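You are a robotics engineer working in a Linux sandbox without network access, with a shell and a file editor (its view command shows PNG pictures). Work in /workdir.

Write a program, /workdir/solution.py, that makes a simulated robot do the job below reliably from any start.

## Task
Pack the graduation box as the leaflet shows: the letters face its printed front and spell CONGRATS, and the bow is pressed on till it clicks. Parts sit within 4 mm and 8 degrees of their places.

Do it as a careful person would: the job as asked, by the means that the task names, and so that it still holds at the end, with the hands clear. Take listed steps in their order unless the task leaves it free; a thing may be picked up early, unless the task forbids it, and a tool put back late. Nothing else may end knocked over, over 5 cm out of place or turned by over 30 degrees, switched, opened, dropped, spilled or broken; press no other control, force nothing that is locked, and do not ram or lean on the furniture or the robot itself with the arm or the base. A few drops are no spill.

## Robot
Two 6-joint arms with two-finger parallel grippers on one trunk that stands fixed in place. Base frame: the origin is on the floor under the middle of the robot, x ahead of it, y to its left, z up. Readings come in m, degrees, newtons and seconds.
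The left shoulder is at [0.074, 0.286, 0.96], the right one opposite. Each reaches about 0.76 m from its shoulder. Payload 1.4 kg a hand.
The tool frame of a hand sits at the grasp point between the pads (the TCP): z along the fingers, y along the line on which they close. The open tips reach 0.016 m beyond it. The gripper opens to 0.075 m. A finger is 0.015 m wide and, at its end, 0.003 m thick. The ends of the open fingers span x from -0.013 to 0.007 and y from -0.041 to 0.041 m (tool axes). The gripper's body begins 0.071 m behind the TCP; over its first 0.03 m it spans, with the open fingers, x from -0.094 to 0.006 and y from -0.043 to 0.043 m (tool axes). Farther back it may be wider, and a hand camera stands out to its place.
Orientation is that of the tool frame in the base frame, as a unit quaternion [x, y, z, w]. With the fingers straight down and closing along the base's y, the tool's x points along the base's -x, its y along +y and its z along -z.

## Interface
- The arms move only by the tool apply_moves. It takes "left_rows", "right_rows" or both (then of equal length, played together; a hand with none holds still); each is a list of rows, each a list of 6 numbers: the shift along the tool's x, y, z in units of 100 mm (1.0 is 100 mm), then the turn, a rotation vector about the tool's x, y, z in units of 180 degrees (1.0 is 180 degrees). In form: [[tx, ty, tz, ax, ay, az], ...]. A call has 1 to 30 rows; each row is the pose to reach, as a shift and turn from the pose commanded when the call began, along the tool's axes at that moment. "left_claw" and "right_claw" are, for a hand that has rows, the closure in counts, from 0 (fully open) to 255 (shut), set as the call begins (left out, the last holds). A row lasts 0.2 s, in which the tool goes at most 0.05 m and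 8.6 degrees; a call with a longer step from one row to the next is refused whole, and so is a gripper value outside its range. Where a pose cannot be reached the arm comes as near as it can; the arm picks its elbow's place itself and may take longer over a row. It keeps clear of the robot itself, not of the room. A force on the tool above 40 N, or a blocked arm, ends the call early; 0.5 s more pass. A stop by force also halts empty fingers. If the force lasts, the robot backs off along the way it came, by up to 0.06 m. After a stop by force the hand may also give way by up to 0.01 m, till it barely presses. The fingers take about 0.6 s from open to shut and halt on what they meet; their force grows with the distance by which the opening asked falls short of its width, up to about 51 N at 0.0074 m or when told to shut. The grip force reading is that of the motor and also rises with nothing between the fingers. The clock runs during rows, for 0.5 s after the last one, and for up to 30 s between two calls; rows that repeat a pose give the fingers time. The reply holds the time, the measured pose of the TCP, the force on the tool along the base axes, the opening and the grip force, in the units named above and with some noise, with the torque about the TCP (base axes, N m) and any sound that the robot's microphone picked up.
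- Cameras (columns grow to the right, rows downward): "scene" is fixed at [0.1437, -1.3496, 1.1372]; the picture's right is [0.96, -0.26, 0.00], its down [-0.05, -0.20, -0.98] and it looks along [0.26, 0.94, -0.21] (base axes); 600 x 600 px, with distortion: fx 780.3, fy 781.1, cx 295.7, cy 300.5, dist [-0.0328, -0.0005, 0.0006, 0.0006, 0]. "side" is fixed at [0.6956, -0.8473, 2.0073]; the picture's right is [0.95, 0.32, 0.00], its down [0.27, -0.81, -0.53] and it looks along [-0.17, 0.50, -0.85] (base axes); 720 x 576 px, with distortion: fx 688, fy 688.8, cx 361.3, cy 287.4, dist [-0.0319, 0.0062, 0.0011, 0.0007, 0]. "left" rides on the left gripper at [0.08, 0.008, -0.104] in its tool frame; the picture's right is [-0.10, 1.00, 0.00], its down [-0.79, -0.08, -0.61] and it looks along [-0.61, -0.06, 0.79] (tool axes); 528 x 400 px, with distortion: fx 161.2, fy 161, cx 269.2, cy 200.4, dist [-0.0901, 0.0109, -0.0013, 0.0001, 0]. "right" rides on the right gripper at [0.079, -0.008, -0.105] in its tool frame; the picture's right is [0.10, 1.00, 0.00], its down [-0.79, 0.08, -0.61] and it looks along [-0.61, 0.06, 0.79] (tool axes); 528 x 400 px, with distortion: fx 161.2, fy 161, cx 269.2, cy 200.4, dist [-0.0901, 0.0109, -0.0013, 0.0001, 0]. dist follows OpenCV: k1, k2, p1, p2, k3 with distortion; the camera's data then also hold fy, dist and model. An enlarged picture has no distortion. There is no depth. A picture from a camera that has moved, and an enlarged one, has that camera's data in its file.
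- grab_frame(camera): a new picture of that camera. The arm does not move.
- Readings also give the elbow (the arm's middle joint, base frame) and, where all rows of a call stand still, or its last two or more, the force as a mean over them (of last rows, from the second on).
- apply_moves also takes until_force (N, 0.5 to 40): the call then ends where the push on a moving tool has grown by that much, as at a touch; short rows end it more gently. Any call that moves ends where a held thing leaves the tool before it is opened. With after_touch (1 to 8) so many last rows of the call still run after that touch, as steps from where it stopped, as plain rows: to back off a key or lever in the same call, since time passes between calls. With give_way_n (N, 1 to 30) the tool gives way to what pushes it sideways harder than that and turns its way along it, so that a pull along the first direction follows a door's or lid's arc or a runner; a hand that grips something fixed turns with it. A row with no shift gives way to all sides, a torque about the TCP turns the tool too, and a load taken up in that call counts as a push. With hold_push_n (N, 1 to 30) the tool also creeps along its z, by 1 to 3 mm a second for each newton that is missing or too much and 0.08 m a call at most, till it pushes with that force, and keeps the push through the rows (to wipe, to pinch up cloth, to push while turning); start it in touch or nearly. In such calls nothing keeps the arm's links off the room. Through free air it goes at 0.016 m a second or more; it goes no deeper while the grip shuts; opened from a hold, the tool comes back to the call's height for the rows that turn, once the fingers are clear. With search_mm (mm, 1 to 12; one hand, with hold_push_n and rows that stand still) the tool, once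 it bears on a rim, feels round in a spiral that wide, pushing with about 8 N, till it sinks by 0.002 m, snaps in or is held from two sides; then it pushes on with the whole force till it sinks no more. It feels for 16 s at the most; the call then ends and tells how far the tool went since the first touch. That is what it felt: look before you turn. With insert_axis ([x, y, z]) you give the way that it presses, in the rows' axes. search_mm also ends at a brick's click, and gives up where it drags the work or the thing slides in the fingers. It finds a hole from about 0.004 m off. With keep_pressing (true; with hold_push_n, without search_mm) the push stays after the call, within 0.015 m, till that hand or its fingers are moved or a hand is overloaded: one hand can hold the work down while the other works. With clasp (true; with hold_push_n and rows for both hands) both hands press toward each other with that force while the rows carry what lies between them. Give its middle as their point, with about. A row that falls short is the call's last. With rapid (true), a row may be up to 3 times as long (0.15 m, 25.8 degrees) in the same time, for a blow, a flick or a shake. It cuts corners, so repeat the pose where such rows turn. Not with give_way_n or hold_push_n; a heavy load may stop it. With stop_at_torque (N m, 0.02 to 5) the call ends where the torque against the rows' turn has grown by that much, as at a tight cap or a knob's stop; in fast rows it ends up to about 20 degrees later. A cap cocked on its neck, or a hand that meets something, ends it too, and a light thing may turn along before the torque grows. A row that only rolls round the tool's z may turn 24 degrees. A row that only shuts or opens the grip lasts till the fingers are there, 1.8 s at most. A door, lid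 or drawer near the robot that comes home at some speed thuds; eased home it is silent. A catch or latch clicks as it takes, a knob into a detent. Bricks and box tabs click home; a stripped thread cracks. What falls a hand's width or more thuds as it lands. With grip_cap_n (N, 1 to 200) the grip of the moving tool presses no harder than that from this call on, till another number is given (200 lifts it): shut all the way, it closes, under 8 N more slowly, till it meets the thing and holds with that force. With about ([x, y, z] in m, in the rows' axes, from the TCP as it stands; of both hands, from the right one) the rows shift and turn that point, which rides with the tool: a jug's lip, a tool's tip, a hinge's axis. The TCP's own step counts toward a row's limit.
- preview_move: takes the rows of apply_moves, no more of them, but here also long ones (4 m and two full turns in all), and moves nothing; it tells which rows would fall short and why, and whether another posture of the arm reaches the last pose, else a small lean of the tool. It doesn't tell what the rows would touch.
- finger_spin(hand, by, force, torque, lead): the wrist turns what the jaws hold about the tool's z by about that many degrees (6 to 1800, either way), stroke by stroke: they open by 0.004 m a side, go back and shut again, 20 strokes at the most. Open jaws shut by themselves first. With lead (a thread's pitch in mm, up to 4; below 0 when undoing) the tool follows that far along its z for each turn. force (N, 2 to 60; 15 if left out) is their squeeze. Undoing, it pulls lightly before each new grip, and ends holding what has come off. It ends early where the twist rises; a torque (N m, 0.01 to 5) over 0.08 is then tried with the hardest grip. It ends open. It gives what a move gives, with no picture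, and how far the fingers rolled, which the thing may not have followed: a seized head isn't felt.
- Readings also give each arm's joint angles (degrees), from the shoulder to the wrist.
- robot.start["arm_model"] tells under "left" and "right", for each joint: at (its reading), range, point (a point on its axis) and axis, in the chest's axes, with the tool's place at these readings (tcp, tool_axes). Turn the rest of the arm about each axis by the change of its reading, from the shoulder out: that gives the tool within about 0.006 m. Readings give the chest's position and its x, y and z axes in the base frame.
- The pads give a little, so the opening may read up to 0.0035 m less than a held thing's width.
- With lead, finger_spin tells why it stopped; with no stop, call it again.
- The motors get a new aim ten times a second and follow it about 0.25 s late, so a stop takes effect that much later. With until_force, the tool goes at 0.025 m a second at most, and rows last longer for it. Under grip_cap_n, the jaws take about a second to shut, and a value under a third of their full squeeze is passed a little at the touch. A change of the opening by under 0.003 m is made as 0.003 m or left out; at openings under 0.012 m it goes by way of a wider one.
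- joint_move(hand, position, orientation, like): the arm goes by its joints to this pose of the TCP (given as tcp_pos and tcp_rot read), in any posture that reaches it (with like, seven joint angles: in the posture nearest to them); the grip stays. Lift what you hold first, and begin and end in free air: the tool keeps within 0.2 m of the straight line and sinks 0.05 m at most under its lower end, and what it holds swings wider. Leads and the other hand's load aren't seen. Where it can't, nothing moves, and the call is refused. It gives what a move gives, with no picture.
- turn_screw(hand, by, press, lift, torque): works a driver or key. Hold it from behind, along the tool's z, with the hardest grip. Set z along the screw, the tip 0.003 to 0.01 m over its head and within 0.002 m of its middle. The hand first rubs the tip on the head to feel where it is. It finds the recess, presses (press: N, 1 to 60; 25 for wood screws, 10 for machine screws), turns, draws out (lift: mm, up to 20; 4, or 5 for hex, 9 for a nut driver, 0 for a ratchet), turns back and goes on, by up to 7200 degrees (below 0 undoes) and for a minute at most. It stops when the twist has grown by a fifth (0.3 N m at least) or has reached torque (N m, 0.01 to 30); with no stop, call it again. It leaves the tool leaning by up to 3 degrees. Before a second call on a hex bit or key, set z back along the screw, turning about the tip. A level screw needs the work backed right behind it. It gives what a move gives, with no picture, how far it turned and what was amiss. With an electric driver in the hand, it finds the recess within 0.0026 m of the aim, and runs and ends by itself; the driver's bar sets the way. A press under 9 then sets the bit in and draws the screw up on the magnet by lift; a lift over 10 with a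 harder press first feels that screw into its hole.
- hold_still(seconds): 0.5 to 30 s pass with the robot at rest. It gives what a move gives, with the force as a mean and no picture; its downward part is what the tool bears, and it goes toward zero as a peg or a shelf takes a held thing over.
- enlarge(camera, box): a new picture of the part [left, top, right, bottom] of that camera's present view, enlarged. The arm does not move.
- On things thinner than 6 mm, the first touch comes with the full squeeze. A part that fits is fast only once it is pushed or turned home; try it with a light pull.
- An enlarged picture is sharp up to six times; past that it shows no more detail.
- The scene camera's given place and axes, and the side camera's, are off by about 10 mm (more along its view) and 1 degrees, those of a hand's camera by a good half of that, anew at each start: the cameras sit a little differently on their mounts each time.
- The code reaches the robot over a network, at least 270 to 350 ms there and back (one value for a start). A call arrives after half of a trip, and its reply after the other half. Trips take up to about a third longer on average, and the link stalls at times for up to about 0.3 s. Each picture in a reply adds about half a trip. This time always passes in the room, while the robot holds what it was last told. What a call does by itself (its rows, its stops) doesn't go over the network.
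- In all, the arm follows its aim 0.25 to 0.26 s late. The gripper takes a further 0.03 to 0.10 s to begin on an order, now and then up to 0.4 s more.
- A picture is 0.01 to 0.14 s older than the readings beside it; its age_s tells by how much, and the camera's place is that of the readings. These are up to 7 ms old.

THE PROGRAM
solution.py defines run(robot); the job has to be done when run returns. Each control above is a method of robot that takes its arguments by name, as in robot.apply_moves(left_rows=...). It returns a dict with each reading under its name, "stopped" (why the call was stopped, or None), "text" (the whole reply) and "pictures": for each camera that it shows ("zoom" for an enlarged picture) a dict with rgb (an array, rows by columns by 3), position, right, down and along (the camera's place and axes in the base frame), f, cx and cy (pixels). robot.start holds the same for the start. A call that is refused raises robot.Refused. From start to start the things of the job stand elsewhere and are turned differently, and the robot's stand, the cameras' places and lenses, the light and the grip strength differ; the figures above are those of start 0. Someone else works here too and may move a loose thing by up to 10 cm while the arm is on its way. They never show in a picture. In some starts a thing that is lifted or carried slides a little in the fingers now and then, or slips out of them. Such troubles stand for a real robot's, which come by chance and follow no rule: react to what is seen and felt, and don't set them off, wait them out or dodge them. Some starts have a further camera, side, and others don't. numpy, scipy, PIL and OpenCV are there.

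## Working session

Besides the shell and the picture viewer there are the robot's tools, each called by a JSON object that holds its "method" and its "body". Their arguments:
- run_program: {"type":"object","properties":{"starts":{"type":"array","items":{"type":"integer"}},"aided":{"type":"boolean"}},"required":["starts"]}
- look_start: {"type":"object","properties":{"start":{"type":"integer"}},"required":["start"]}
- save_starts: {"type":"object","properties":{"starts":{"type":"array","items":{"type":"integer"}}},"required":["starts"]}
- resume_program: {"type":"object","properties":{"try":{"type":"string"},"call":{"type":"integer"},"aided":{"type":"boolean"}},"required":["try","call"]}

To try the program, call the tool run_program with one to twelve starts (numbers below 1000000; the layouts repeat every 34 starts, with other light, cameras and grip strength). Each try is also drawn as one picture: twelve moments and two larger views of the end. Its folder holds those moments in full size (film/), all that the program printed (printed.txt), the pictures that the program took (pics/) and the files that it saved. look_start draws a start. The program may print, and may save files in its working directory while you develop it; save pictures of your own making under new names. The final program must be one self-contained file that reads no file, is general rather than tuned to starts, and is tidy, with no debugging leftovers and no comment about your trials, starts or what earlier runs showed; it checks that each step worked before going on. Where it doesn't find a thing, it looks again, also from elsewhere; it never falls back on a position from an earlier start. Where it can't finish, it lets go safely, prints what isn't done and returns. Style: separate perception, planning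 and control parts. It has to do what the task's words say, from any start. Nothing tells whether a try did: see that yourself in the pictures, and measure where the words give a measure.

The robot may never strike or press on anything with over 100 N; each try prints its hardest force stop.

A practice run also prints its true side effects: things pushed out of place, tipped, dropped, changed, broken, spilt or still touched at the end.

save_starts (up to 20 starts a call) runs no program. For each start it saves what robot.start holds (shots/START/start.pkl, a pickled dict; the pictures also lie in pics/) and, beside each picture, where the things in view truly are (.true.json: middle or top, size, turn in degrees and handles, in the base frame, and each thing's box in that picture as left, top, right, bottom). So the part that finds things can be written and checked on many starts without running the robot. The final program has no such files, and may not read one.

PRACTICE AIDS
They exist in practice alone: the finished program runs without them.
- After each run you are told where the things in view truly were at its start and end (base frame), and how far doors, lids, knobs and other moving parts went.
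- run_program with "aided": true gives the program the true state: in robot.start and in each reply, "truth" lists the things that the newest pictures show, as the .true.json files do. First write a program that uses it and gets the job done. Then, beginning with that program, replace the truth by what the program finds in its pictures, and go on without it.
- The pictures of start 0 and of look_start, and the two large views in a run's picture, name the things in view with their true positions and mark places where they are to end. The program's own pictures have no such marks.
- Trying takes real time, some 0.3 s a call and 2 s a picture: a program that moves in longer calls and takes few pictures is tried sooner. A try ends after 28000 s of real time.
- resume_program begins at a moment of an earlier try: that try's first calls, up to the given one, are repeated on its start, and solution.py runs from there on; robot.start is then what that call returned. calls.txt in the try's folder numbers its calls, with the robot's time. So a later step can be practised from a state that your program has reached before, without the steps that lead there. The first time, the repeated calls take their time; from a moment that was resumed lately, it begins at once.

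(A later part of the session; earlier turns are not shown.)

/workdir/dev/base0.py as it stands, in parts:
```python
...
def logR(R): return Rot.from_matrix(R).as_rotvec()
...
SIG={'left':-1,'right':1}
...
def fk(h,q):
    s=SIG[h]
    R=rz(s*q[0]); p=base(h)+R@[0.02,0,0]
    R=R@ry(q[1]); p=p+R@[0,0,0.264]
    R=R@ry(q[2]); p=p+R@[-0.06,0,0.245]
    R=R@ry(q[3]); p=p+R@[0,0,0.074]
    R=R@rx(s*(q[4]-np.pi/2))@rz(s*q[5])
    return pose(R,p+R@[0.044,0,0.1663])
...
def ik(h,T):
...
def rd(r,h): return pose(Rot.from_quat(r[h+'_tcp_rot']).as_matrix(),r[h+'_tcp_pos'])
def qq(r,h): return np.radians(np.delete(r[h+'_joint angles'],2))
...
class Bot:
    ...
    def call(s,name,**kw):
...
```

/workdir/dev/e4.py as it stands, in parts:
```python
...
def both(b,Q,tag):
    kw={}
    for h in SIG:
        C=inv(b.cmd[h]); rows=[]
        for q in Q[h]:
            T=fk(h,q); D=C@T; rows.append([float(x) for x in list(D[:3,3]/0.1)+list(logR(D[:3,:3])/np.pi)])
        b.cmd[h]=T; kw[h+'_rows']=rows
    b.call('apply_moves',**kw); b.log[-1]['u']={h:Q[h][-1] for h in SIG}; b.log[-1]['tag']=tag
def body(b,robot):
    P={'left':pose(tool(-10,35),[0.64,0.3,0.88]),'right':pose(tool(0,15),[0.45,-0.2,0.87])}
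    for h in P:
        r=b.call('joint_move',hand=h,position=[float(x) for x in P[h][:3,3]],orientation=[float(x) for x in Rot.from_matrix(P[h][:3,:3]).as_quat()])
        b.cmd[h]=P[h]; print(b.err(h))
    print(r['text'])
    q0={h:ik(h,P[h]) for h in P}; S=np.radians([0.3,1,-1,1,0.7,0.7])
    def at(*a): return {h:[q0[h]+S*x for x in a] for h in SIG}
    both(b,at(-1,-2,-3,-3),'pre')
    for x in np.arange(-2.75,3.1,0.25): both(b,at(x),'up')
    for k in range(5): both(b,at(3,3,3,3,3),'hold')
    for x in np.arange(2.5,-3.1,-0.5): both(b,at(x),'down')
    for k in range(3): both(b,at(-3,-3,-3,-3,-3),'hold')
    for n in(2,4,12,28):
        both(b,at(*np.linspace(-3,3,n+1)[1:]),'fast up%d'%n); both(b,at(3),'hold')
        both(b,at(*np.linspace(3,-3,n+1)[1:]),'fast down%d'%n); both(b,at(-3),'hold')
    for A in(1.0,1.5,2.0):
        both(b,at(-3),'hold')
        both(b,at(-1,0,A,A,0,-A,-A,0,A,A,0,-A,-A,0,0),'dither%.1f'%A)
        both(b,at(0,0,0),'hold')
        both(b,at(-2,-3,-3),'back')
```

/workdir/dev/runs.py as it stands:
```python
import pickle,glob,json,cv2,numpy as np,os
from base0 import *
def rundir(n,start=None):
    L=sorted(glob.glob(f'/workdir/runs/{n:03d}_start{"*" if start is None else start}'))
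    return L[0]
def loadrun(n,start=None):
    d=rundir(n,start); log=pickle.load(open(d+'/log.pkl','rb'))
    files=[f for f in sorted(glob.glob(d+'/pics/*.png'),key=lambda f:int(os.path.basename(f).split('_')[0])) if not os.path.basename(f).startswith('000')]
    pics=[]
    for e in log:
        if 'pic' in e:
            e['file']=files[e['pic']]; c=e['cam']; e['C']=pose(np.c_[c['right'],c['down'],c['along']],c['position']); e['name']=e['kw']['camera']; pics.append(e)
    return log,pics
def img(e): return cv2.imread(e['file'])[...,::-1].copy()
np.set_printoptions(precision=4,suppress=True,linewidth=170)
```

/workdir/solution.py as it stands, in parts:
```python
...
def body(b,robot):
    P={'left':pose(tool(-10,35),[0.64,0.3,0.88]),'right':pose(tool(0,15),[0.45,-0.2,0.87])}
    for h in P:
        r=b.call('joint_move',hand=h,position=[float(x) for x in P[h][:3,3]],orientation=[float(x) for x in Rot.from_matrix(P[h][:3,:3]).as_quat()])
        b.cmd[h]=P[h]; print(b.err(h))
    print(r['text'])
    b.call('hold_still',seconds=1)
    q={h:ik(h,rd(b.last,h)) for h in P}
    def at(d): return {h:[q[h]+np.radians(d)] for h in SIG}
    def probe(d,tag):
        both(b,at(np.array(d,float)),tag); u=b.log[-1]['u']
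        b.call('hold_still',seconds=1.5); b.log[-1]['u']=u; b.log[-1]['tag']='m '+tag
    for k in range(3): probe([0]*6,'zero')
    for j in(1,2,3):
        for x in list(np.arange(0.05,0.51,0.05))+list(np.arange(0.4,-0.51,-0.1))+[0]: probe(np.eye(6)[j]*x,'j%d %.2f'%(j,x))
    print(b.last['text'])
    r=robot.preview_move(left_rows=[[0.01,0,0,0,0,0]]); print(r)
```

```bash
cd /workdir/dev; cat > a1.py <<'EOF'
from runs import *
import sys
def jac(h,q):
    T=fk(h,q); J=[]
    for j in range(6):
        B=fk(h,q+np.eye(6)[j]*1e-5); J.append(np.r_[B[:3,3]-T[:3,3],logR(B[:3,:3]@T[:3,:3].T)]/1e-5)
    return np.array(J).T
for st in (12,):
    log,_=loadrun(11,st)
    first=None
    for k,e in enumerate(log):
        if 'u' not in e or not e['tag'].startswith('m'): continue
        first=first or e
        s='%-11s'%(e['tag'])
        for h in SIG:
            r=e['rep']; q=qq(r,h); t=jac(h,q).T@np.r_[r[h+'_mean force'],r[h+'_moment']]
            s+=' |'+' '.join('%5.2f'%x for x in t[:5])+' :'+' '.join('%4.1f'%x for x in 1e3*(rd(r,h)-rd(first['rep'],h))[:3,3])
        print(s)
EOF
python3 a1.py
```

```text
m zero      |-0.04 -0.08 -0.13 -0.11  0.01 : 0.0  0.0  0.0 |-0.01 -0.08 -0.13 -0.07 -0.01 : 0.0  0.0  0.0
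m zero      | 0.11 -0.07 -0.07 -0.03 -0.05 : 0.0  0.0  0.0 | 0.11 -0.10 -0.13 -0.07 -0.02 : 0.0  0.0  0.0
m zero      |-0.07 -0.13 -0.16 -0.10  0.03 : 0.0  0.0  0.0 |-0.08 -0.01 -0.05 -0.04  0.04 : 0.0  0.0  0.0
m j1 0.05   | 0.17 -0.13 -0.15 -0.10 -0.03 : 0.0  0.0  0.0 |-0.01 -0.06 -0.03  0.01  0.02 :-0.2  0.9  0.0
m j1 0.10   |-0.08 -0.08 -0.13 -0.11  0.03 : 0.0  0.0  0.0 | 0.01 -0.02 -0.02  0.01 -0.03 :-0.2  0.9  0.0
m j1 0.15   |-0.11 -0.21 -0.29 -0.19  0.05 :-0.1 -0.4  0.0 | 0.00  0.04  0.01 -0.00 -0.06 :-0.2  0.9  0.0
m j1 0.20   | 0.04 -0.19 -0.29 -0.20 -0.01 : 0.0 -0.1  0.0 | 0.07 -0.08 -0.15 -0.09 -0.02 :-0.2  0.8 -0.1
m j1 0.25   |-0.12 -0.37 -0.46 -0.29  0.04 :-0.1 -0.5  0.0 |-0.00 -0.11 -0.14 -0.07 -0.02 :-0.2  0.8 -0.1
m j1 0.30   |-0.08 -0.49 -0.66 -0.46  0.00 :-0.2 -0.9  0.0 | 0.04 -0.05 -0.13 -0.07  0.02 :-0.2  0.8 -0.1
m j1 0.35   |-0.18 -0.36 -0.50 -0.35  0.06 :-0.2 -0.5 -0.1 | 0.03 -0.11 -0.16 -0.08 -0.00 :-0.2  0.8 -0.1
m j1 0.40   | 0.10  0.02  0.26  0.26 -0.01 :-0.1 -0.4 -0.1 | 0.04 -0.07 -0.12 -0.08 -0.01 :-0.2  0.8 -0.1
m j1 0.45   |-0.01  0.06  0.17  0.15 -0.00 :-0.1 -1.0 -0.2 |-0.02  0.20  0.55  0.39 -0.03 :-0.1  0.2 -0.3
m j1 0.50   |-0.06  0.12  0.28  0.24 -0.01 :-0.1 -1.0 -0.2 |-0.05  0.23  0.59  0.42  0.02 :-0.1  0.2 -0.3
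m j1 0.40   | 0.02  0.22  0.40  0.32 -0.02 : 0.0 -0.8 -0.1 |-0.06  0.13  0.38  0.25  0.02 :-0.1  0.1 -0.2
m j1 0.30   | 0.04  0.48  0.82  0.64 -0.01 : 0.1 -0.7 -0.2 |-0.04 -0.03  0.00  0.01 -0.01 : 0.0  0.0 -0.1
m j1 0.20   | 0.17 -0.08  0.03  0.07 -0.05 :-0.1 -1.2 -0.1 | 0.02 -0.05  0.02  0.07  0.03 : 0.0  0.1 -0.1
m j1 0.10   |-0.05  0.22  0.29  0.19 -0.02 : 0.0 -0.8 -0.1 |-0.05 -0.12 -0.11 -0.05  0.03 :-0.1  0.0  0.0
m j1 0.00   |-0.04  0.15  0.27  0.20  0.03 : 0.0 -0.7  0.0 |-0.01  0.04  0.06  0.03  0.01 :-0.2  0.2  0.1
m j1 -0.10  |-0.10  0.18  0.36  0.31  0.04 : 0.0 -1.1  0.0 | 0.09  0.07  0.13  0.06 -0.02 : 0.0 -0.4  0.1
m j1 -0.20  |-0.07  0.26  0.50  0.40  0.03 : 0.0 -0.8  0.0 | 0.09  0.09  0.16  0.10 -0.04 : 0.0 -0.4  0.1
m j1 -0.30  |-0.10 -0.14 -0.29 -0.24  0.03 :-0.1 -0.5  0.1 | 0.01  0.00 -0.12 -0.11  0.02 :-0.1  0.1  0.2
m j1 -0.40  | 0.07 -0.23 -0.37 -0.28 -0.00 :-0.1 -0.8  0.2 | 0.00  0.10  0.03  0.00  0.02 :-0.1  0.2  0.3
m j1 -0.50  |-0.06  0.09  0.11  0.07  0.03 : 0.0 -1.2  0.2 | 0.04  0.04  0.00 -0.03 -0.04 :-0.1  0.4  0.4
m j1 0.00   | 0.10  0.01  0.08  0.08 -0.05 : 0.0 -1.3  0.0 | 0.01  0.01 -0.00  0.00  0.04 :-0.2  0.4  0.2
m j2 0.05   |-0.08  0.12  0.24  0.20  0.02 : 0.0 -0.9  0.0 | 0.03  0.00  0.00  0.00 -0.02 :-0.2  0.4  0.2
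m j2 0.10   |-0.08  0.13  0.25  0.21  0.03 : 0.0 -0.9  0.0 |-0.07 -0.01  0.01  0.03  0.00 :-0.2  0.4  0.2
m j2 0.15   | 0.06 -0.11 -0.18 -0.14 -0.02 :-0.1 -0.5  0.0 | 0.07 -0.08 -0.09 -0.04 -0.04 :-0.1  0.0  0.2
m j2 0.20   | 0.03 -0.32 -0.41 -0.27 -0.02 :-0.2 -0.9  0.0 |-0.06 -0.14 -0.31 -0.20 -0.00 :-0.1  0.0  0.3
m j2 0.25   |-0.02 -0.35 -0.46 -0.31 -0.02 :-0.2 -1.1  0.0 | 0.01 -0.13 -0.32 -0.19 -0.02 :-0.1 -0.1  0.2
m j2 0.30   |-0.07 -0.57 -0.79 -0.55  0.02 :-0.5 -1.1 -0.4 |-0.03 -0.13 -0.34 -0.23 -0.03 :-0.1 -0.1  0.2
m j2 0.35   | 0.00 -0.43 -0.72 -0.53  0.01 :-0.5 -1.1 -0.4 |-0.03 -0.21 -0.40 -0.24 -0.01 :-0.1 -0.1  0.2
m j2 0.40   |-0.07  0.09  0.11  0.08  0.03 :-0.4 -1.0 -0.5 | 0.14 -0.15 -0.30 -0.20 -0.08 :-0.1 -0.1  0.2
m j2 0.45   |-0.10 -0.01  0.08  0.08  0.05 :-0.4 -1.0 -0.5 |-0.01  0.14  0.32  0.20  0.00 :-0.2  0.2  0.1
m j2 0.50   | 0.01 -0.23 -0.29 -0.19 -0.03 :-0.5 -0.9 -0.4 | 0.11  0.07  0.16  0.11 -0.05 :-0.3 -0.2 -0.4
m j2 0.40   | 0.09  0.12  0.19  0.15 -0.01 :-0.3 -0.5 -0.7 | 0.10  0.08  0.21  0.11 -0.01 :-0.3  0.1 -0.4
m j2 0.30   | 0.10 -0.01  0.12  0.14 -0.06 :-0.3 -0.7 -0.6 | 0.10 -0.20 -0.36 -0.21 -0.03 :-0.2  0.0 -0.3
m j2 0.20   |-0.01 -0.05 -0.13 -0.11 -0.01 :-0.3 -0.7 -0.6 | 0.03 -0.06 -0.20 -0.09 -0.02 :-0.2  0.4  0.0
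m j2 0.10   | 0.09 -0.01 -0.00  0.01 -0.03 :-0.3 -0.7 -0.6 | 0.01 -0.01  0.02  0.01 -0.00 :-0.2  0.4  0.0
m j2 0.00   | 0.04  0.19  0.34  0.27 -0.01 :-0.4 -1.0 -0.5 | 0.04  0.13  0.20  0.15 -0.00 :-0.2  0.2 -0.1
m j2 -0.10  | 0.04  0.26  0.47  0.35 -0.00 :-0.1 -0.2 -0.4 | 0.02  0.13  0.35  0.21  0.03 : 0.0 -0.1  0.0
m j2 -0.20  |-0.13 -0.00 -0.10 -0.09  0.04 :-0.3  0.3 -0.3 |-0.05  0.25  0.51  0.29  0.01 : 0.0  0.2  0.0
m j2 -0.30  | 0.03  0.25  0.32  0.23 -0.01 :-0.1  0.3 -0.4 |-0.02  0.04  0.13  0.09 -0.01 :-0.1  0.7 -0.1
m j2 -0.40  | 0.10  0.47  0.71  0.52 -0.01 : 0.0  0.3 -0.4 | 0.11  0.12  0.27  0.17 -0.05 :-0.2 -0.1  0.1
m j2 -0.50  | 0.13  0.34  0.60  0.47 -0.05 : 0.0  0.3 -0.4 | 0.09  0.18  0.17  0.08 -0.07 :-0.2 -0.1  0.2
m j2 0.00   | 0.04  0.35  0.48  0.33  0.01 :-0.1 -0.4 -0.5 | 0.04  0.01 -0.05 -0.06 -0.04 :-0.2 -0.4  0.2
m j3 0.05   | 0.15  0.32  0.45  0.32 -0.07 : 0.0 -0.4 -0.5 | 0.13  0.03 -0.10 -0.08 -0.03 :-0.2 -0.5  0.1
m j3 0.10   | 0.07  0.34  0.55  0.41 -0.01 : 0.0 -0.1 -0.5 | 0.01 -0.04 -0.07 -0.06 -0.02 :-0.2 -0.5  0.2
m j3 0.15   |-0.04  0.29  0.47  0.34  0.02 : 0.0 -0.5 -0.5 |-0.02 -0.04 -0.19 -0.16 -0.00 :-0.2 -0.4  0.2
m j3 0.20   |-0.06  0.09  0.10  0.07  0.02 :-0.1  0.0 -0.5 | 0.03 -0.14 -0.33 -0.22 -0.03 :-0.3 -0.3  0.2
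m j3 0.25   |-0.09  0.05  0.08  0.07  0.07 :-0.1  0.0 -0.5 | 0.04 -0.17 -0.35 -0.24 -0.04 :-0.3 -0.3  0.2
m j3 0.30   | 0.01  0.08  0.09  0.06 -0.02 :-0.1  0.2 -0.3 | 0.07 -0.09 -0.33 -0.22 -0.06 :-0.2 -0.6  0.2
m j3 0.35   |-0.03  0.08  0.09  0.05 -0.01 :-0.1  0.3 -0.3 |-0.08 -0.15 -0.36 -0.23  0.04 :-0.2 -0.4  0.1
m j3 0.40   |-0.12 -0.13 -0.17 -0.11  0.01 :-0.1 -0.2 -0.4 |-0.03 -0.21 -0.37 -0.21 -0.01 :-0.2 -0.6  0.1
m j3 0.45   | 0.07  0.64  0.93  0.68 -0.00 : 0.1  0.0 -0.4 | 0.07 -0.01  0.00  0.00 -0.01 :-0.3 -0.4  0.0
m j3 0.50   | 0.03  0.45  0.60  0.41 -0.01 : 0.0  0.2 -0.4 | 0.03  0.09  0.18  0.10 -0.03 : 0.1 -0.8 -0.2
m j3 0.40   | 0.14  0.63  0.95  0.69 -0.04 : 0.1  0.3 -0.4 | 0.06  0.09  0.16  0.06 -0.03 : 0.0 -0.7 -0.2
m j3 0.30   |-0.08  0.16  0.16  0.11  0.01 : 0.0  0.2 -0.3 | 0.04 -0.16 -0.32 -0.21 -0.03 : 0.1 -0.4 -0.1
m j3 0.20   |-0.06  0.10  0.11  0.07  0.03 : 0.0  0.2 -0.3 | 0.03  0.01 -0.09 -0.08 -0.04 : 0.1 -0.8 -0.1
m j3 0.10   |-0.04  0.08  0.10  0.07  0.04 : 0.0  0.2 -0.3 | 0.06 -0.06 -0.08 -0.03 -0.05 : 0.1 -0.8 -0.1
m j3 0.00   | 0.12  0.36  0.53  0.39 -0.00 : 0.1  0.2 -0.4 | 0.07  0.03 -0.05 -0.05 -0.04 : 0.1 -0.6 -0.1
m j3 -0.10  | 0.08  0.32  0.52  0.40  0.01 : 0.1  0.2 -0.4 | 0.05  0.05  0.16  0.12 -0.01 : 0.1 -0.4 -0.2
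m j3 -0.20  | 0.07 -0.06 -0.04 -0.01 -0.04 : 0.0  0.3 -0.3 |-0.07  0.12  0.21  0.12  0.04 : 0.1 -0.4 -0.2
m j3 -0.30  | 0.12  0.17  0.37  0.33 -0.02 : 0.1  0.3 -0.3 |-0.05 -0.01 -0.06 -0.02  0.03 : 0.1 -0.3 -0.1
m j3 -0.40  | 0.10  0.28  0.45  0.33 -0.03 : 0.1  0.3 -0.3 | 0.06  0.07  0.04  0.01 -0.03 : 0.1 -0.3 -0.1
m j3 -0.50  | 0.07  0.45  0.79  0.63 -0.00 : 0.2  0.1 -0.4 | 0.04 -0.03 -0.01  0.02 -0.04 : 0.2 -0.5 -0.1
m j3 0.00   | 0.09  0.47  0.79  0.62 -0.03 : 0.1  0.1 -0.4 |-0.01  0.04  0.09  0.06  0.02 : 0.1 -0.7 -0.1
```

```bash
cd /workdir; python3 - <<'EOF'
s=open('dev/e4.py').read()
s=s[:s.index("    q0={h:ik")]+'''    q0={h:ik(h,P[h]) for h in P}; S=np.radians([0.3,1,-1,1,0.7,0])
    def at(x,w): return {h:[q0[h]+S*x+np.radians([0,0,0,0,0,a]) for a in w] for h in SIG}
    for w in([0.8,0],[1.5,0],[1.3,-1.3,0],[3,0]):
        both(b,at(-1,[0]),'pre'); both(b,at(-3,[0,0]),'pre'); both(b,at(1,[0,0]),'pre')
        for x in np.arange(1.15,3.6,0.15): both(b,at(x,w),'w%.1f/%d'%(w[0],len(w)))
'''
open('dev/e7.py','w').write(s)
EOF
cat dev/base0.py dev/e7.py > solution.py
```

```text
(no output)
```

{"method": "run_program", "body": {"starts": [12], "aided": true}}

```text
start 12: the program ran to its end; ended at 106 s after 82 calls; force stops 0; side effects: none; picture: runs/012_start12/film.png
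truly, at the start (base frame, m): graduation gift box middle [0.423, -0.09, 0.752], turned -93.0 degrees; card insert middle [0.598, -0.406, 0.757], turned -8.0 degrees; chocolate bite cake middle [0.313, 0.147, 0.76], turned -104.0 degrees; lemon bite cake middle [0.283, 0.466, 0.76], turned 104.0 degrees; red velvet bite cake middle [0.226, -0.186, 0.76], turned 102.0 degrees; lemon bite cake middle [0.288, 0.065, 0.76], turned 174.0 degrees; lemon bite cake middle [0.242, 0.283, 0.76], turned 19.0 degrees; red velvet bite cake middle [0.276, 0.354, 0.76], turned -10.0 degrees; lemon bite cake middle [0.559, -0.056, 0.76], turned 84.0 degrees; chocolate bite cake middle [0.386, 0.393, 0.76], turned 8.0 degrees; red letter pick middle [0.266, -0.42, 0.772], turned -118.0 degrees; orange letter pick middle [0.289, -0.491, 0.772], turned -118.0 degrees; yellow letter pick middle [0.314, -0.329, 0.772], turned -118.0 degrees; green letter pick middle [0.338, -0.4, 0.772], turned -118.0 degrees; teal letter pick middle [0.242, -0.466, 0.772], turned -118.0 degrees; blue letter pick middle [0.362, -0.354, 0.772], turned -118.0 degrees
truly, at the end (base frame, m): graduation gift box middle [0.423, -0.09, 0.752], turned -93.0 degrees; card insert middle [0.598, -0.406, 0.757], turned -8.0 degrees; chocolate bite cake middle [0.313, 0.147, 0.76], turned -104.0 degrees; lemon bite cake middle [0.283, 0.466, 0.76], turned 104.0 degrees; red velvet bite cake middle [0.226, -0.186, 0.76], turned 102.0 degrees; lemon bite cake middle [0.288, 0.065, 0.76], turned 174.0 degrees; lemon bite cake middle [0.242, 0.283, 0.76], turned 19.0 degrees; red velvet bite cake middle [0.276, 0.354, 0.76], turned -10.0 degrees; lemon bite cake middle [0.559, -0.056, 0.76], turned 84.0 degrees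; chocolate bite cake middle [0.386, 0.393, 0.76], turned 8.0 degrees; red letter pick middle [0.266, -0.42, 0.772], turned -118.0 degrees; orange letter pick middle [0.289, -0.491, 0.772], turned -118.0 degrees; yellow letter pick middle [0.314, -0.329, 0.772], turned -118.0 degrees; green letter pick middle [0.338, -0.4, 0.772], turned -118.0 degrees; teal letter pick middle [0.242, -0.466, 0.772], turned -118.0 degrees; blue letter pick middle [0.362, -0.354, 0.772], turned -118.0 degrees
(array([-14.4,  17.3,   1.4]), array([-0.14,  2.72,  4.71]))
(array([-17.6,  -2.4,  -1.8]), array([-0.11,  3.18,  1.72]))
clock: 3.0
left_tcp_pos: [0.6302, 0.3017, 0.8846]
left_tcp_rot: [0.075, 0.955, -0.021, 0.287]
left_force: [-3.8, -0.3, -0.6]
left_moment: [0.0, 0.03, 0.04]
left_finger_gap: 0.075
left_gripper_force: 0.1
left_joint angles: [-1.1, 50.6, 0.0, 57.3, 39.0, 84.6, -8.5]
left_elbow: [0.2839, 0.3041, 1.128]
right_tcp_pos: [0.4324, -0.2024, 0.8682]
right_tcp_rot: [-0.015, 0.995, 0.001, 0.103]
right_force: [-2.5, -0.4, 0.4]
right_moment: [0.01, 0.01, 0.05]
right_finger_gap: 0.075
right_gripper_force: 0.0
right_joint angles: [14.4, 27.2, 0.0, 95.6, 45.6, 92.7, 12.4]
right_elbow: [0.196, -0.265, 1.1949]
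chest position: [-0.0001, -0.0001, 0.96]
chest axes: [[1.0, 0.0001, 0.0], [-0.0001, 1.0, 0.0], [0.0, 0.0, 1.0]]
```

```bash
cd /workdir/dev; cat > a1.py <<'EOF'
from runs import *
import sys
for st in (12,):
    log,_=loadrun(int(sys.argv[1]),st)
    prev=None
    for k,e in enumerate(log):
        if 'u' not in e: continue
        if e['tag'] in('centre','pre'): prev=e; continue
        s='%-7s'%(e['tag'])
        for h in SIG:
            s+=' |'+' '.join('%4.1f'%x for x in np.degrees(qq(e['rep'],h)-qq(prev['rep'],h)))+' :'+' '.join('%4.1f'%x for x in 1e3*(rd(e['rep'],h)-rd(prev['rep'],h))[:3,3])
            s+=' lag '+' '.join('%.1f'%x for x in np.degrees(e['u'][h]-qq(e['rep'],h))[1:4])
        prev=e
        print(s.replace(' 0.0','   .').replace('-0.0','   .'))
EOF
python3 a1.py 12
```

```text
w0.8/2  |   .  1.0 -1.5  0.9  0.1    . : 1.5  0.1 -2.5 lag 1.1 -0.8 1.2 | 0.1  0.1 -0.3  0.3  0.1  0.3 :-0.5  0.8    . lag 1.2 -1.0 1.0
w0.8/2  | 0.2 -0.1  0.1  0.1  0.2    . :-0.4 -0.7    . lag 1.4 -1.0 1.3 |   .  0.1 -0.1  0.2    .  0.1 :-0.2    . -0.1 lag 1.2 -1.0 0.9
w0.8/2  |   .  0.1    .  0.3  0.1    . :-1.1  0.2 -0.6 lag 1.4 -1.2 1.1 | 0.1  0.1 -0.2  0.2  0.1    . :-0.2 -0.3 -0.2 lag 1.3 -1.0 0.9
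w0.8/2  |   .    .    .    .    .    . :   .  0.1    . lag 1.6 -1.3 1.3 | 0.1  0.1    .  0.1  0.2  0.1 :-0.4  0.2 -0.2 lag 1.3 -1.1 0.9
w0.8/2  |   .    . -0.1  0.2  0.1    . :-0.4  0.1 -0.2 lag 1.7 -1.4 1.2 | 0.1  0.4 -0.5  0.4  0.2    . : 1.1  0.7 -0.6 lag 1.1 -0.8 0.7
w0.8/2  |   .  0.3 -0.3  0.3  0.3    . :-0.1  0.2 -1.4 lag 1.6 -1.2 1.1 | 0.1    . -0.1  0.1  0.1    . :-0.3 -0.1  0.2 lag 1.2 -0.8 0.7
w0.8/2  |   .    .    . -0.1    .    . :-0.1  0.1    . lag 1.7 -1.4 1.3 |-0.1  0.1    .    .    . -0.1 :-0.2    . -0.6 lag 1.3 -1.0 0.9
w0.8/2  | 0.1  0.3 -0.3  0.3  0.1    . :-0.1  0.1 -2.0 lag 1.6 -1.2 1.2 | 0.1  0.2 -0.2  0.2  0.2    . :   . -0.4 -0.1 lag 1.2 -0.9 0.8
w0.8/2  | 0.1  0.3 -0.4  0.2  0.1    . : 0.2 -1.2 -0.2 lag 1.4 -1.0 1.1 |   .    .    .  0.2    .    . :-0.4 -0.1  0.1 lag 1.4 -1.1 0.8
w0.8/2  |   . -0.2  0.2    .  0.1    . :-0.6  0.1 -0.2 lag 1.8 -1.3 1.3 |   .  0.4 -0.4  0.3  0.1    . : 0.4 -0.2 -1.0 lag 1.1 -0.8 0.6
w0.8/2  |   .  0.1 -0.2  0.1  0.1    . : 0.1  0.2 -0.2 lag 1.8 -1.3 1.3 |   . -0.1    .    .  0.1    . :-0.1 -0.1  0.1 lag 1.4 -1.0 0.8
w0.8/2  | 0.1  0.5 -0.2  0.1  0.1    . :   . -0.1 -3.7 lag 1.5 -1.2 1.4 | 0.1  0.4 -0.3  0.2  0.1    . :-0.2  0.6 -1.1 lag 1.1 -0.8 0.7
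w0.8/2  | 0.1  0.3 -0.7  0.6  0.1    . : 0.3 -1.1  0.6 lag 1.3 -0.7 0.9 | 0.1    .    .  0.1  0.3    . :   . -0.3    . lag 1.3 -1.0 0.8
w0.8/2  |   .    .    .    .  0.1    . :-0.1  0.1 -0.4 lag 1.5 -0.8 1.1 |   .  0.1    . -0.1  0.1    . :-0.3 -0.3 -1.2 lag 1.3 -1.1 1.0
w0.8/2  |   .    .  0.1    .  0.1    . :-0.3  0.2  0.1 lag 1.6 -1.1 1.2 |   .  0.1 -0.1  0.2    .    . :-0.1  0.1    . lag 1.4 -1.2 1.0
w0.8/2  | 0.1    .    . -0.1  0.1    . :   . -0.5    . lag 1.8 -1.2 1.5 | 0.1  0.5 -0.8  0.6  0.1    . : 1.3  0.3  0.2 lag 1.0 -0.5 0.5
w0.8/2  |   .    .  0.1    .  0.1    . :   .  0.2 -0.1 lag 1.9 -1.5 1.6 |   .    .    .    .  0.1    . :   . -0.4    . lag 1.2 -0.7 0.7
w1.5/2  | 0.1  0.1 -0.2  0.5  0.3    . :-1.2    . -0.4 lag 1.6 -1.7 1.6 | 0.1  0.1    .  0.1  0.3  0.2 :-0.8  0.2 -0.4 lag 1.6 -0.9 0.7
w1.5/2  |   .    .    .    .  0.1    . :-0.2    . -0.1 lag 1.8 -1.8 1.8 | 0.1  0.5    .    .  0.2  0.2 :-0.7 -0.1 -3.2 lag 1.2 -1.0 0.8
w1.5/2  |   .  0.5 -0.9  0.7  0.1    . : 0.5  0.1 -0.8 lag 1.4 -1.1 1.2 |   .  0.2 -0.3  0.1    .    . : 0.5  0.1 -0.2 lag 1.2 -0.9 0.9
w1.5/2  |   . -0.1  0.1    .    .    . :-0.7  0.1 -0.2 lag 1.7 -1.3 1.4 |   .  0.1 -0.1  0.3  0.1  0.1 :-0.6 -0.5 -0.2 lag 1.2 -0.9 0.7
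w1.5/2  | 0.2  0.2 -0.1  0.1  0.3    . : 0.2 -1.2 -0.8 lag 1.6 -1.4 1.4 |   .    . -0.1  0.1  0.2    . : 0.1 -0.4 -0.1 lag 1.4 -1.0 0.8
w1.5/2  |   .  0.2 -0.1  0.1    .    . :-0.4  0.2 -1.8 lag 1.6 -1.4 1.5 |   .  0.3 -0.3  0.2  0.1 -0.1 : 0.8  0.2 -0.1 lag 1.2 -0.8 0.7
w1.5/2  | 0.1 -0.1  0.2    .  0.1    . :-0.6 -0.4 -0.5 lag 1.8 -1.8 1.6 |   .  0.1 -0.3  0.3  0.1  0.1 :-0.3 -0.2    . lag 1.3 -0.7 0.6
w1.5/2  | 0.1  0.1 -0.1  0.1  0.3    . : 0.2 -0.3 -0.1 lag 1.9 -1.8 1.7 | 0.1  0.2 -0.3  0.3  0.2    . : 0.2 -0.1  0.2 lag 1.2 -0.5 0.4
w1.5/2  |   .  0.1 -0.1    .  0.1    . :-0.3  0.1 -0.5 lag 1.9 -1.9 1.8 |   .  0.1 -0.1  0.1    .    . :-0.2 -0.1 -0.4 lag 1.3 -0.6 0.5
w1.5/2  |   .  0.1    .  0.1    .    . :-0.3  0.1 -1.1 lag 2.0 -2.0 1.9 | 0.2  0.4 -0.3  0.3    .    . : 0.1  1.2 -1.0 lag 1.0 -0.4 0.3
w1.5/2  |   .  0.4 -0.4  0.3  0.1    . :-0.2  0.1 -2.2 lag 1.7 -1.8 1.7 |   .    . -0.2  0.2  0.2    . :   . -0.3  0.2 lag 1.2 -0.4 0.3
w1.5/2  |   . -0.1  0.1    . -0.1    . :-0.2 -0.1  0.2 lag 2.0 -2.0 1.9 | 0.1  0.1    .  0.1  0.2    . :-0.2    .  0.1 lag 1.2 -0.5 0.3
w1.5/2  | 0.2  0.4 -0.6  0.4  0.4    . : 0.4 -0.9 -1.0 lag 1.7 -1.6 1.6 |   .    .    .    .    .    . :   . -0.1 -0.1 lag 1.4 -0.7 0.5
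w1.5/2  |   .    .    .  0.2    .    . :-0.5 -0.1 -0.2 lag 1.9 -1.7 1.6 |   .  0.5 -0.4  0.1  0.1    . : 0.7  0.1 -1.8 lag 1.0 -0.4 0.5
w1.5/2  | 0.1  0.1    .  0.2  0.1    . :-1.1 -0.2 -0.6 lag 1.9 -1.9 1.5 | 0.1  0.1 -0.2  0.3  0.2    . :-0.2  0.1  0.1 lag 1.1 -0.4 0.4
w1.5/2  | 0.1  0.3 -0.2  0.1  0.2    . :-0.2 -0.6 -2.2 lag 1.8 -1.8 1.6 |   .  0.2 -0.1  0.1  0.1    . :-0.3 -0.3 -1.2 lag 1.0 -0.4 0.4
w1.5/2  |   .    .    .    .    .    . :-0.2    .  0.1 lag 1.9 -2.0 1.7 |   .    .    .  0.1 -0.1    . :-0.3 -0.2  0.1 lag 1.2 -0.6 0.5
w1.3/3  | 0.1    .    .    .  0.3 -0.2 : 0.1 -0.4  0.1 lag 1.7 -2.7 2.0 |   .    .    .  0.2  0.1    . :-0.5 -0.4 -0.3 lag 1.5 -0.8 0.6
w1.3/3  |   .    .    .    .    . -0.1 :   .    . -0.1 lag 1.9 -2.8 2.2 | 0.1  0.2    .    .  0.3    . :-0.4 -0.5 -1.2 lag 1.4 -0.9 0.7
w1.3/3  |   .  0.2 -1.1  0.5  0.1    . : 2.7 -0.3  4.9 lag 1.8 -1.9 1.8 |   .  0.3 -0.3  0.2  0.1 -0.1 : 0.3 -0.3 -0.8 lag 1.3 -0.8 0.7
w1.3/3  | 0.1    .    .    .  0.3    . : 0.2  0.7    . lag 2.0 -2.0 2.0 |   .  0.2 -0.5  0.5    .    . : 0.5  0.1  0.8 lag 1.2 -0.4 0.3
w1.3/3  | 0.1    . -0.1    .  0.1    . :-0.1 -0.9 -0.5 lag 2.1 -2.1 2.1 | 0.1  0.2    .  0.1  0.3    . :-1.2    . -1.0 lag 1.2 -0.6 0.4
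w1.3/3  |   .    .  0.1 -0.1    . -0.1 :-0.2  0.1 -0.3 lag 2.3 -2.3 2.4 |-0.1  0.1 -0.1  0.1    .    . : 0.3 -0.5 -0.5 lag 1.2 -0.6 0.4
w1.3/3  | 0.1  0.6 -0.5  0.7  0.3    . :-1.6 -0.7 -4.0 lag 1.8 -2.0 1.8 | 0.1    . -0.1  0.2    .    . :-0.2    .  0.1 lag 1.4 -0.7 0.4
w1.3/3  | 0.1 -0.1  0.1    .  0.1    . :-0.1 -0.1    . lag 2.1 -2.2 2.0 | 0.1  0.2    .    .  0.2 -0.1 :-0.5  0.2 -0.8 lag 1.3 -0.8 0.5
w1.3/3  |   .    .  0.1  0.1  0.1    . :-0.4  0.1 -0.3 lag 2.2 -2.5 2.0 |   .  0.5 -1.0  0.6  0.1    . : 1.8  0.4  0.1 lag 1.0   . 0.1
w1.3/3  |   .  0.3 -0.2  0.2    .    . :-0.3 -0.3 -2.2 lag 2.1 -2.4 2.0 |   .    .    .  0.1    .    . :-0.3 -0.3    . lag 1.1 -0.1 0.1
w1.3/3  | 0.2  0.1 -0.1    .  0.2 -0.1 : 0.1 -1.2  0.1 lag 2.1 -2.5 2.1 |   .  0.3    .  0.1  0.1    . :-0.3 -0.4 -1.3 lag 1.0 -0.3 0.2
w1.3/3  |   .  0.4 -0.4  0.3    .  0.1 :-0.2  0.1 -2.3 lag 1.9 -2.2 2.0 | 0.1 -0.1    .    .  0.3    . :   .  0.2  0.2 lag 1.2 -0.4 0.3
w1.3/3  |   .    .    .    .  0.1    . :   .  0.3    . lag 2.0 -2.4 2.1 | 0.1  0.3 -0.4  0.4    .    . :   .  0.7  0.2 lag 1.1 -0.2 0.1
w1.3/3  |   .    . -0.1  0.2  0.2    . :-0.8  0.5    . lag 2.2 -2.4 2.1 | 0.1  0.3 -0.3  0.1  0.3    . : 0.2 -0.1 -1.2 lag 0.9    . 0.1
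w1.3/3  |   .  0.3 -0.4  0.3    .    . : 0.5    . -0.5 lag 2.0 -2.2 1.9 |   .    .    .  0.2    .    . :-0.4 -0.3    . lag 1.1 -0.2 0.1
w1.3/3  |   .  0.1 -0.1    .  0.1    . : 0.4  0.2 -0.3 lag 2.1 -2.2 2.1 |   .    .    .  0.2    .    . :-0.4 -0.1  0.1 lag 1.2 -0.3   .
w1.3/3  | 0.2 -0.1    .    .  0.2    . :-0.2 -1.2    . lag 2.3 -2.4 2.2 | 0.1  0.2 -0.1    .  0.2    . :-0.3  0.1 -1.3 lag 1.2 -0.4 0.2
w3.0/2  | 0.1    .    .  0.2  0.4  0.8 :-0.8 -0.9 -0.3 lag 2.3 -3.1 2.5 |   .  0.4 -0.3  0.4  0.1  0.8 :-0.7 -0.1 -1.2 lag 1.1 -0.1 0.1
w3.0/2  | 0.1  0.2 -0.5  0.4  0.2  0.1 : 0.1  0.3  0.2 lag 2.3 -2.7 2.3 |   .  0.2 -0.3  0.2  0.1    . : 0.2 -0.2 -0.8 lag 1.0 0.1   .
w3.0/2  |   .    .  0.2 -0.1  0.1 -0.1 :-0.2  0.2 -1.2 lag 2.4 -3.1 2.5 |   .  0.3 -0.2  0.2    .  0.1 :   .  0.1 -1.1 lag 0.9 0.1    .
w3.0/2  |   .  0.4 -0.4  0.4  0.1 -0.1 :-0.3  0.2 -1.5 lag 2.2 -2.8 2.3 | 0.1    .    .  0.1  0.3  0.1 :-0.2 -0.4  0.2 lag 1.0    .   .
w3.0/2  |   .  0.6 -0.8  0.3 -0.1  0.1 : 1.5    . -1.8 lag 1.7 -2.2 2.1 |   .  0.1    .  0.1  0.1 -0.1 :-0.7 -0.4 -0.2 lag 1.1 -0.2 0.1
w3.0/2  | 0.1    .    .    .  0.3  0.2 :-0.3 -0.7 -0.2 lag 1.9 -2.3 2.3 | 0.1    . -0.1  0.2    .  0.1 :-0.7  0.6 -0.5 lag 1.2 -0.2   .
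w3.0/2  |   .  0.2 -0.4  0.3  0.1 -0.2 :-0.1  0.4 -0.5 lag 1.8 -2.1 2.1 |   .    .  0.1    .  0.2 -0.2 :-0.1 -0.7 -0.1 lag 1.4 -0.5 0.2
w3.0/2  |   . -0.1  0.3 -0.1    .    . :-0.5    . -0.1 lag 2.1 -2.5 2.4 |   .  0.2 -0.1  0.1  0.1    . :-0.2 -0.1 -1.1 lag 1.3 -0.5 0.2
w3.0/2  |   .  0.1 -0.2  0.2  0.1  0.1 :   .    . -0.1 lag 2.1 -2.5 2.3 |   .  0.3 -0.5  0.3    .  0.1 : 1.1  0.2  0.3 lag 1.2 -0.2 0.1
w3.0/2  | 0.1 -0.1  0.1 -0.1  0.2  0.1 : 0.1 -0.5  0.1 lag 2.4 -2.7 2.6 | 0.1  0.2 -0.1  0.2  0.1    . :-0.5  0.3 -1.1 lag 1.1 -0.2   .
w3.0/2  |   .    .    .    .    . -0.2 :   .  0.3 -0.1 lag 2.5 -2.9 2.7 |   .  0.1 -0.2  0.2  0.1    . :-0.1 -0.2    . lag 1.2 -0.2    .
w3.0/2  | 0.1  0.4 -0.2  0.4  0.1  0.1 :-1.0 -0.6 -2.8 lag 2.3 -2.8 2.5 | 0.3  0.2    .  0.1  0.2  0.1 :-0.6  1.2 -0.9 lag 1.1 -0.3   .
w3.0/2  | 0.2  0.1  0.1  0.2  0.4    . :-1.4 -0.6 -1.7 lag 2.3 -3.1 2.4 |   .  0.2 -0.3  0.1  0.2    . : 0.8 -0.5    . lag 1.1 -0.2 0.1
w3.0/2  |   .    .    .    .    .    . :   .    . -0.1 lag 2.5 -3.2 2.6 |   .    . -0.1  0.3  0.1    . :-0.9 -0.4  0.1 lag 1.2 -0.2 -0.1
w3.0/2  |   .  0.4 -0.5  0.3    .    . :   . -0.1 -2.1 lag 2.2 -2.9 2.4 |   .    .    .    .  0.1    . :-0.1 -0.4    . lag 1.4 -0.4 0.1
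w3.0/2  |   . -0.1  0.2 -0.1    . -0.1 :-0.2  0.1    . lag 2.5 -3.2 2.7 |   .  0.3 -0.3  0.1    . -0.3 : 0.9  0.1 -0.1 lag 1.2 -0.2 0.1
w3.0/2  |   .  0.1 -0.2  0.2    .  0.1 :-0.3 -0.1 -0.2 lag 2.5 -3.2 2.6 |   .  0.2 -0.1  0.2  0.1  0.1 :-0.4 -0.3 -1.1 lag 1.2 -0.3 0.1
```

```bash
cd /workdir; python3 - <<'EOF'
s=open('dev/e4.py').read()
s=s[:s.index("    print(r['text'])")]+'''    b.call('hold_still',seconds=1)
    q={h:ik(h,rd(b.last,h)) for h in P}
    def jm(d,tag):
        u={}
        for h in SIG:
            u[h]=q[h]+np.radians(d); T=fk(h,u[h]); b.cmd[h]=T
            b.call('joint_move',hand=h,position=[float(x) for x in T[:3,3]],orientation=[float(x) for x in Rot.from_matrix(T[:3,:3]).as_quat()])
        b.call('hold_still',seconds=0.5); b.log[-1]['u']=u; b.log[-1]['tag']=tag
    def rw(d,tag,w): both(b,{h:[q[h]+np.radians(d)+np.radians([0,0,0,0,0,a]) for a in w] for h in SIG},tag)
    e=np.eye(6)
    for j,d in((1,2.5),(3,2.0)):
        jm(e[j]*d,'pre')
        for k in range(16): jm(e[j]*(d+0.1*(k+1)),'jm%d'%j)
        for k in range(16,32): rw(e[j]*(d+0.1*(k+1)),'rw%d'%j,[2,0,0])
        for h in SIG: q[h]=ik(h,rd(b.last,h))
'''
open('dev/e8.py','w').write(s)
EOF
cat dev/base0.py dev/e8.py > solution.py
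```

```text
(no output)
```

{"method": "run_program", "body": {"starts": [12], "aided": true}}

```text
start 12: the program ran to its end; ended at 166 s after 137 calls; force stops 0; side effects: none; picture: runs/013_start12/film.png
truly, at the start (base frame, m): graduation gift box middle [0.423, -0.09, 0.752], turned -93.0 degrees; card insert middle [0.598, -0.406, 0.757], turned -8.0 degrees; chocolate bite cake middle [0.313, 0.147, 0.76], turned -104.0 degrees; lemon bite cake middle [0.283, 0.466, 0.76], turned 104.0 degrees; red velvet bite cake middle [0.226, -0.186, 0.76], turned 102.0 degrees; lemon bite cake middle [0.288, 0.065, 0.76], turned 174.0 degrees; lemon bite cake middle [0.242, 0.283, 0.76], turned 19.0 degrees; red velvet bite cake middle [0.276, 0.354, 0.76], turned -10.0 degrees; lemon bite cake middle [0.559, -0.056, 0.76], turned 84.0 degrees; chocolate bite cake middle [0.386, 0.393, 0.76], turned 8.0 degrees; red letter pick middle [0.266, -0.42, 0.772], turned -118.0 degrees; orange letter pick middle [0.289, -0.491, 0.772], turned -118.0 degrees; yellow letter pick middle [0.314, -0.329, 0.772], turned -118.0 degrees; green letter pick middle [0.338, -0.4, 0.772], turned -118.0 degrees; teal letter pick middle [0.242, -0.466, 0.772], turned -118.0 degrees; blue letter pick middle [0.362, -0.354, 0.772], turned -118.0 degrees
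truly, at the end (base frame, m): graduation gift box middle [0.423, -0.09, 0.752], turned -93.0 degrees; card insert middle [0.598, -0.406, 0.757], turned -8.0 degrees; chocolate bite cake middle [0.313, 0.147, 0.76], turned -104.0 degrees; lemon bite cake middle [0.283, 0.466, 0.76], turned 104.0 degrees; red velvet bite cake middle [0.226, -0.186, 0.76], turned 102.0 degrees; lemon bite cake middle [0.288, 0.065, 0.76], turned 174.0 degrees; lemon bite cake middle [0.242, 0.283, 0.76], turned 19.0 degrees; red velvet bite cake middle [0.276, 0.354, 0.76], turned -10.0 degrees; lemon bite cake middle [0.559, -0.056, 0.76], turned 84.0 degrees; chocolate bite cake middle [0.386, 0.393, 0.76], turned 8.0 degrees; red letter pick middle [0.266, -0.42, 0.772], turned -118.0 degrees; orange letter pick middle [0.289, -0.491, 0.772], turned -118.0 degrees; yellow letter pick middle [0.314, -0.329, 0.772], turned -118.0 degrees; green letter pick middle [0.338, -0.4, 0.772], turned -118.0 degrees; teal letter pick middle [0.242, -0.466, 0.772], turned -118.0 degrees; blue letter pick middle [0.362, -0.354, 0.772], turned -118.0 degrees
(array([-14.1,  16.8,   1.8]), array([0.01, 2.71, 5.  ]))
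(array([-16.8,  -2. ,  -1.5]), array([-0.01,  3.29,  1.85]))
```

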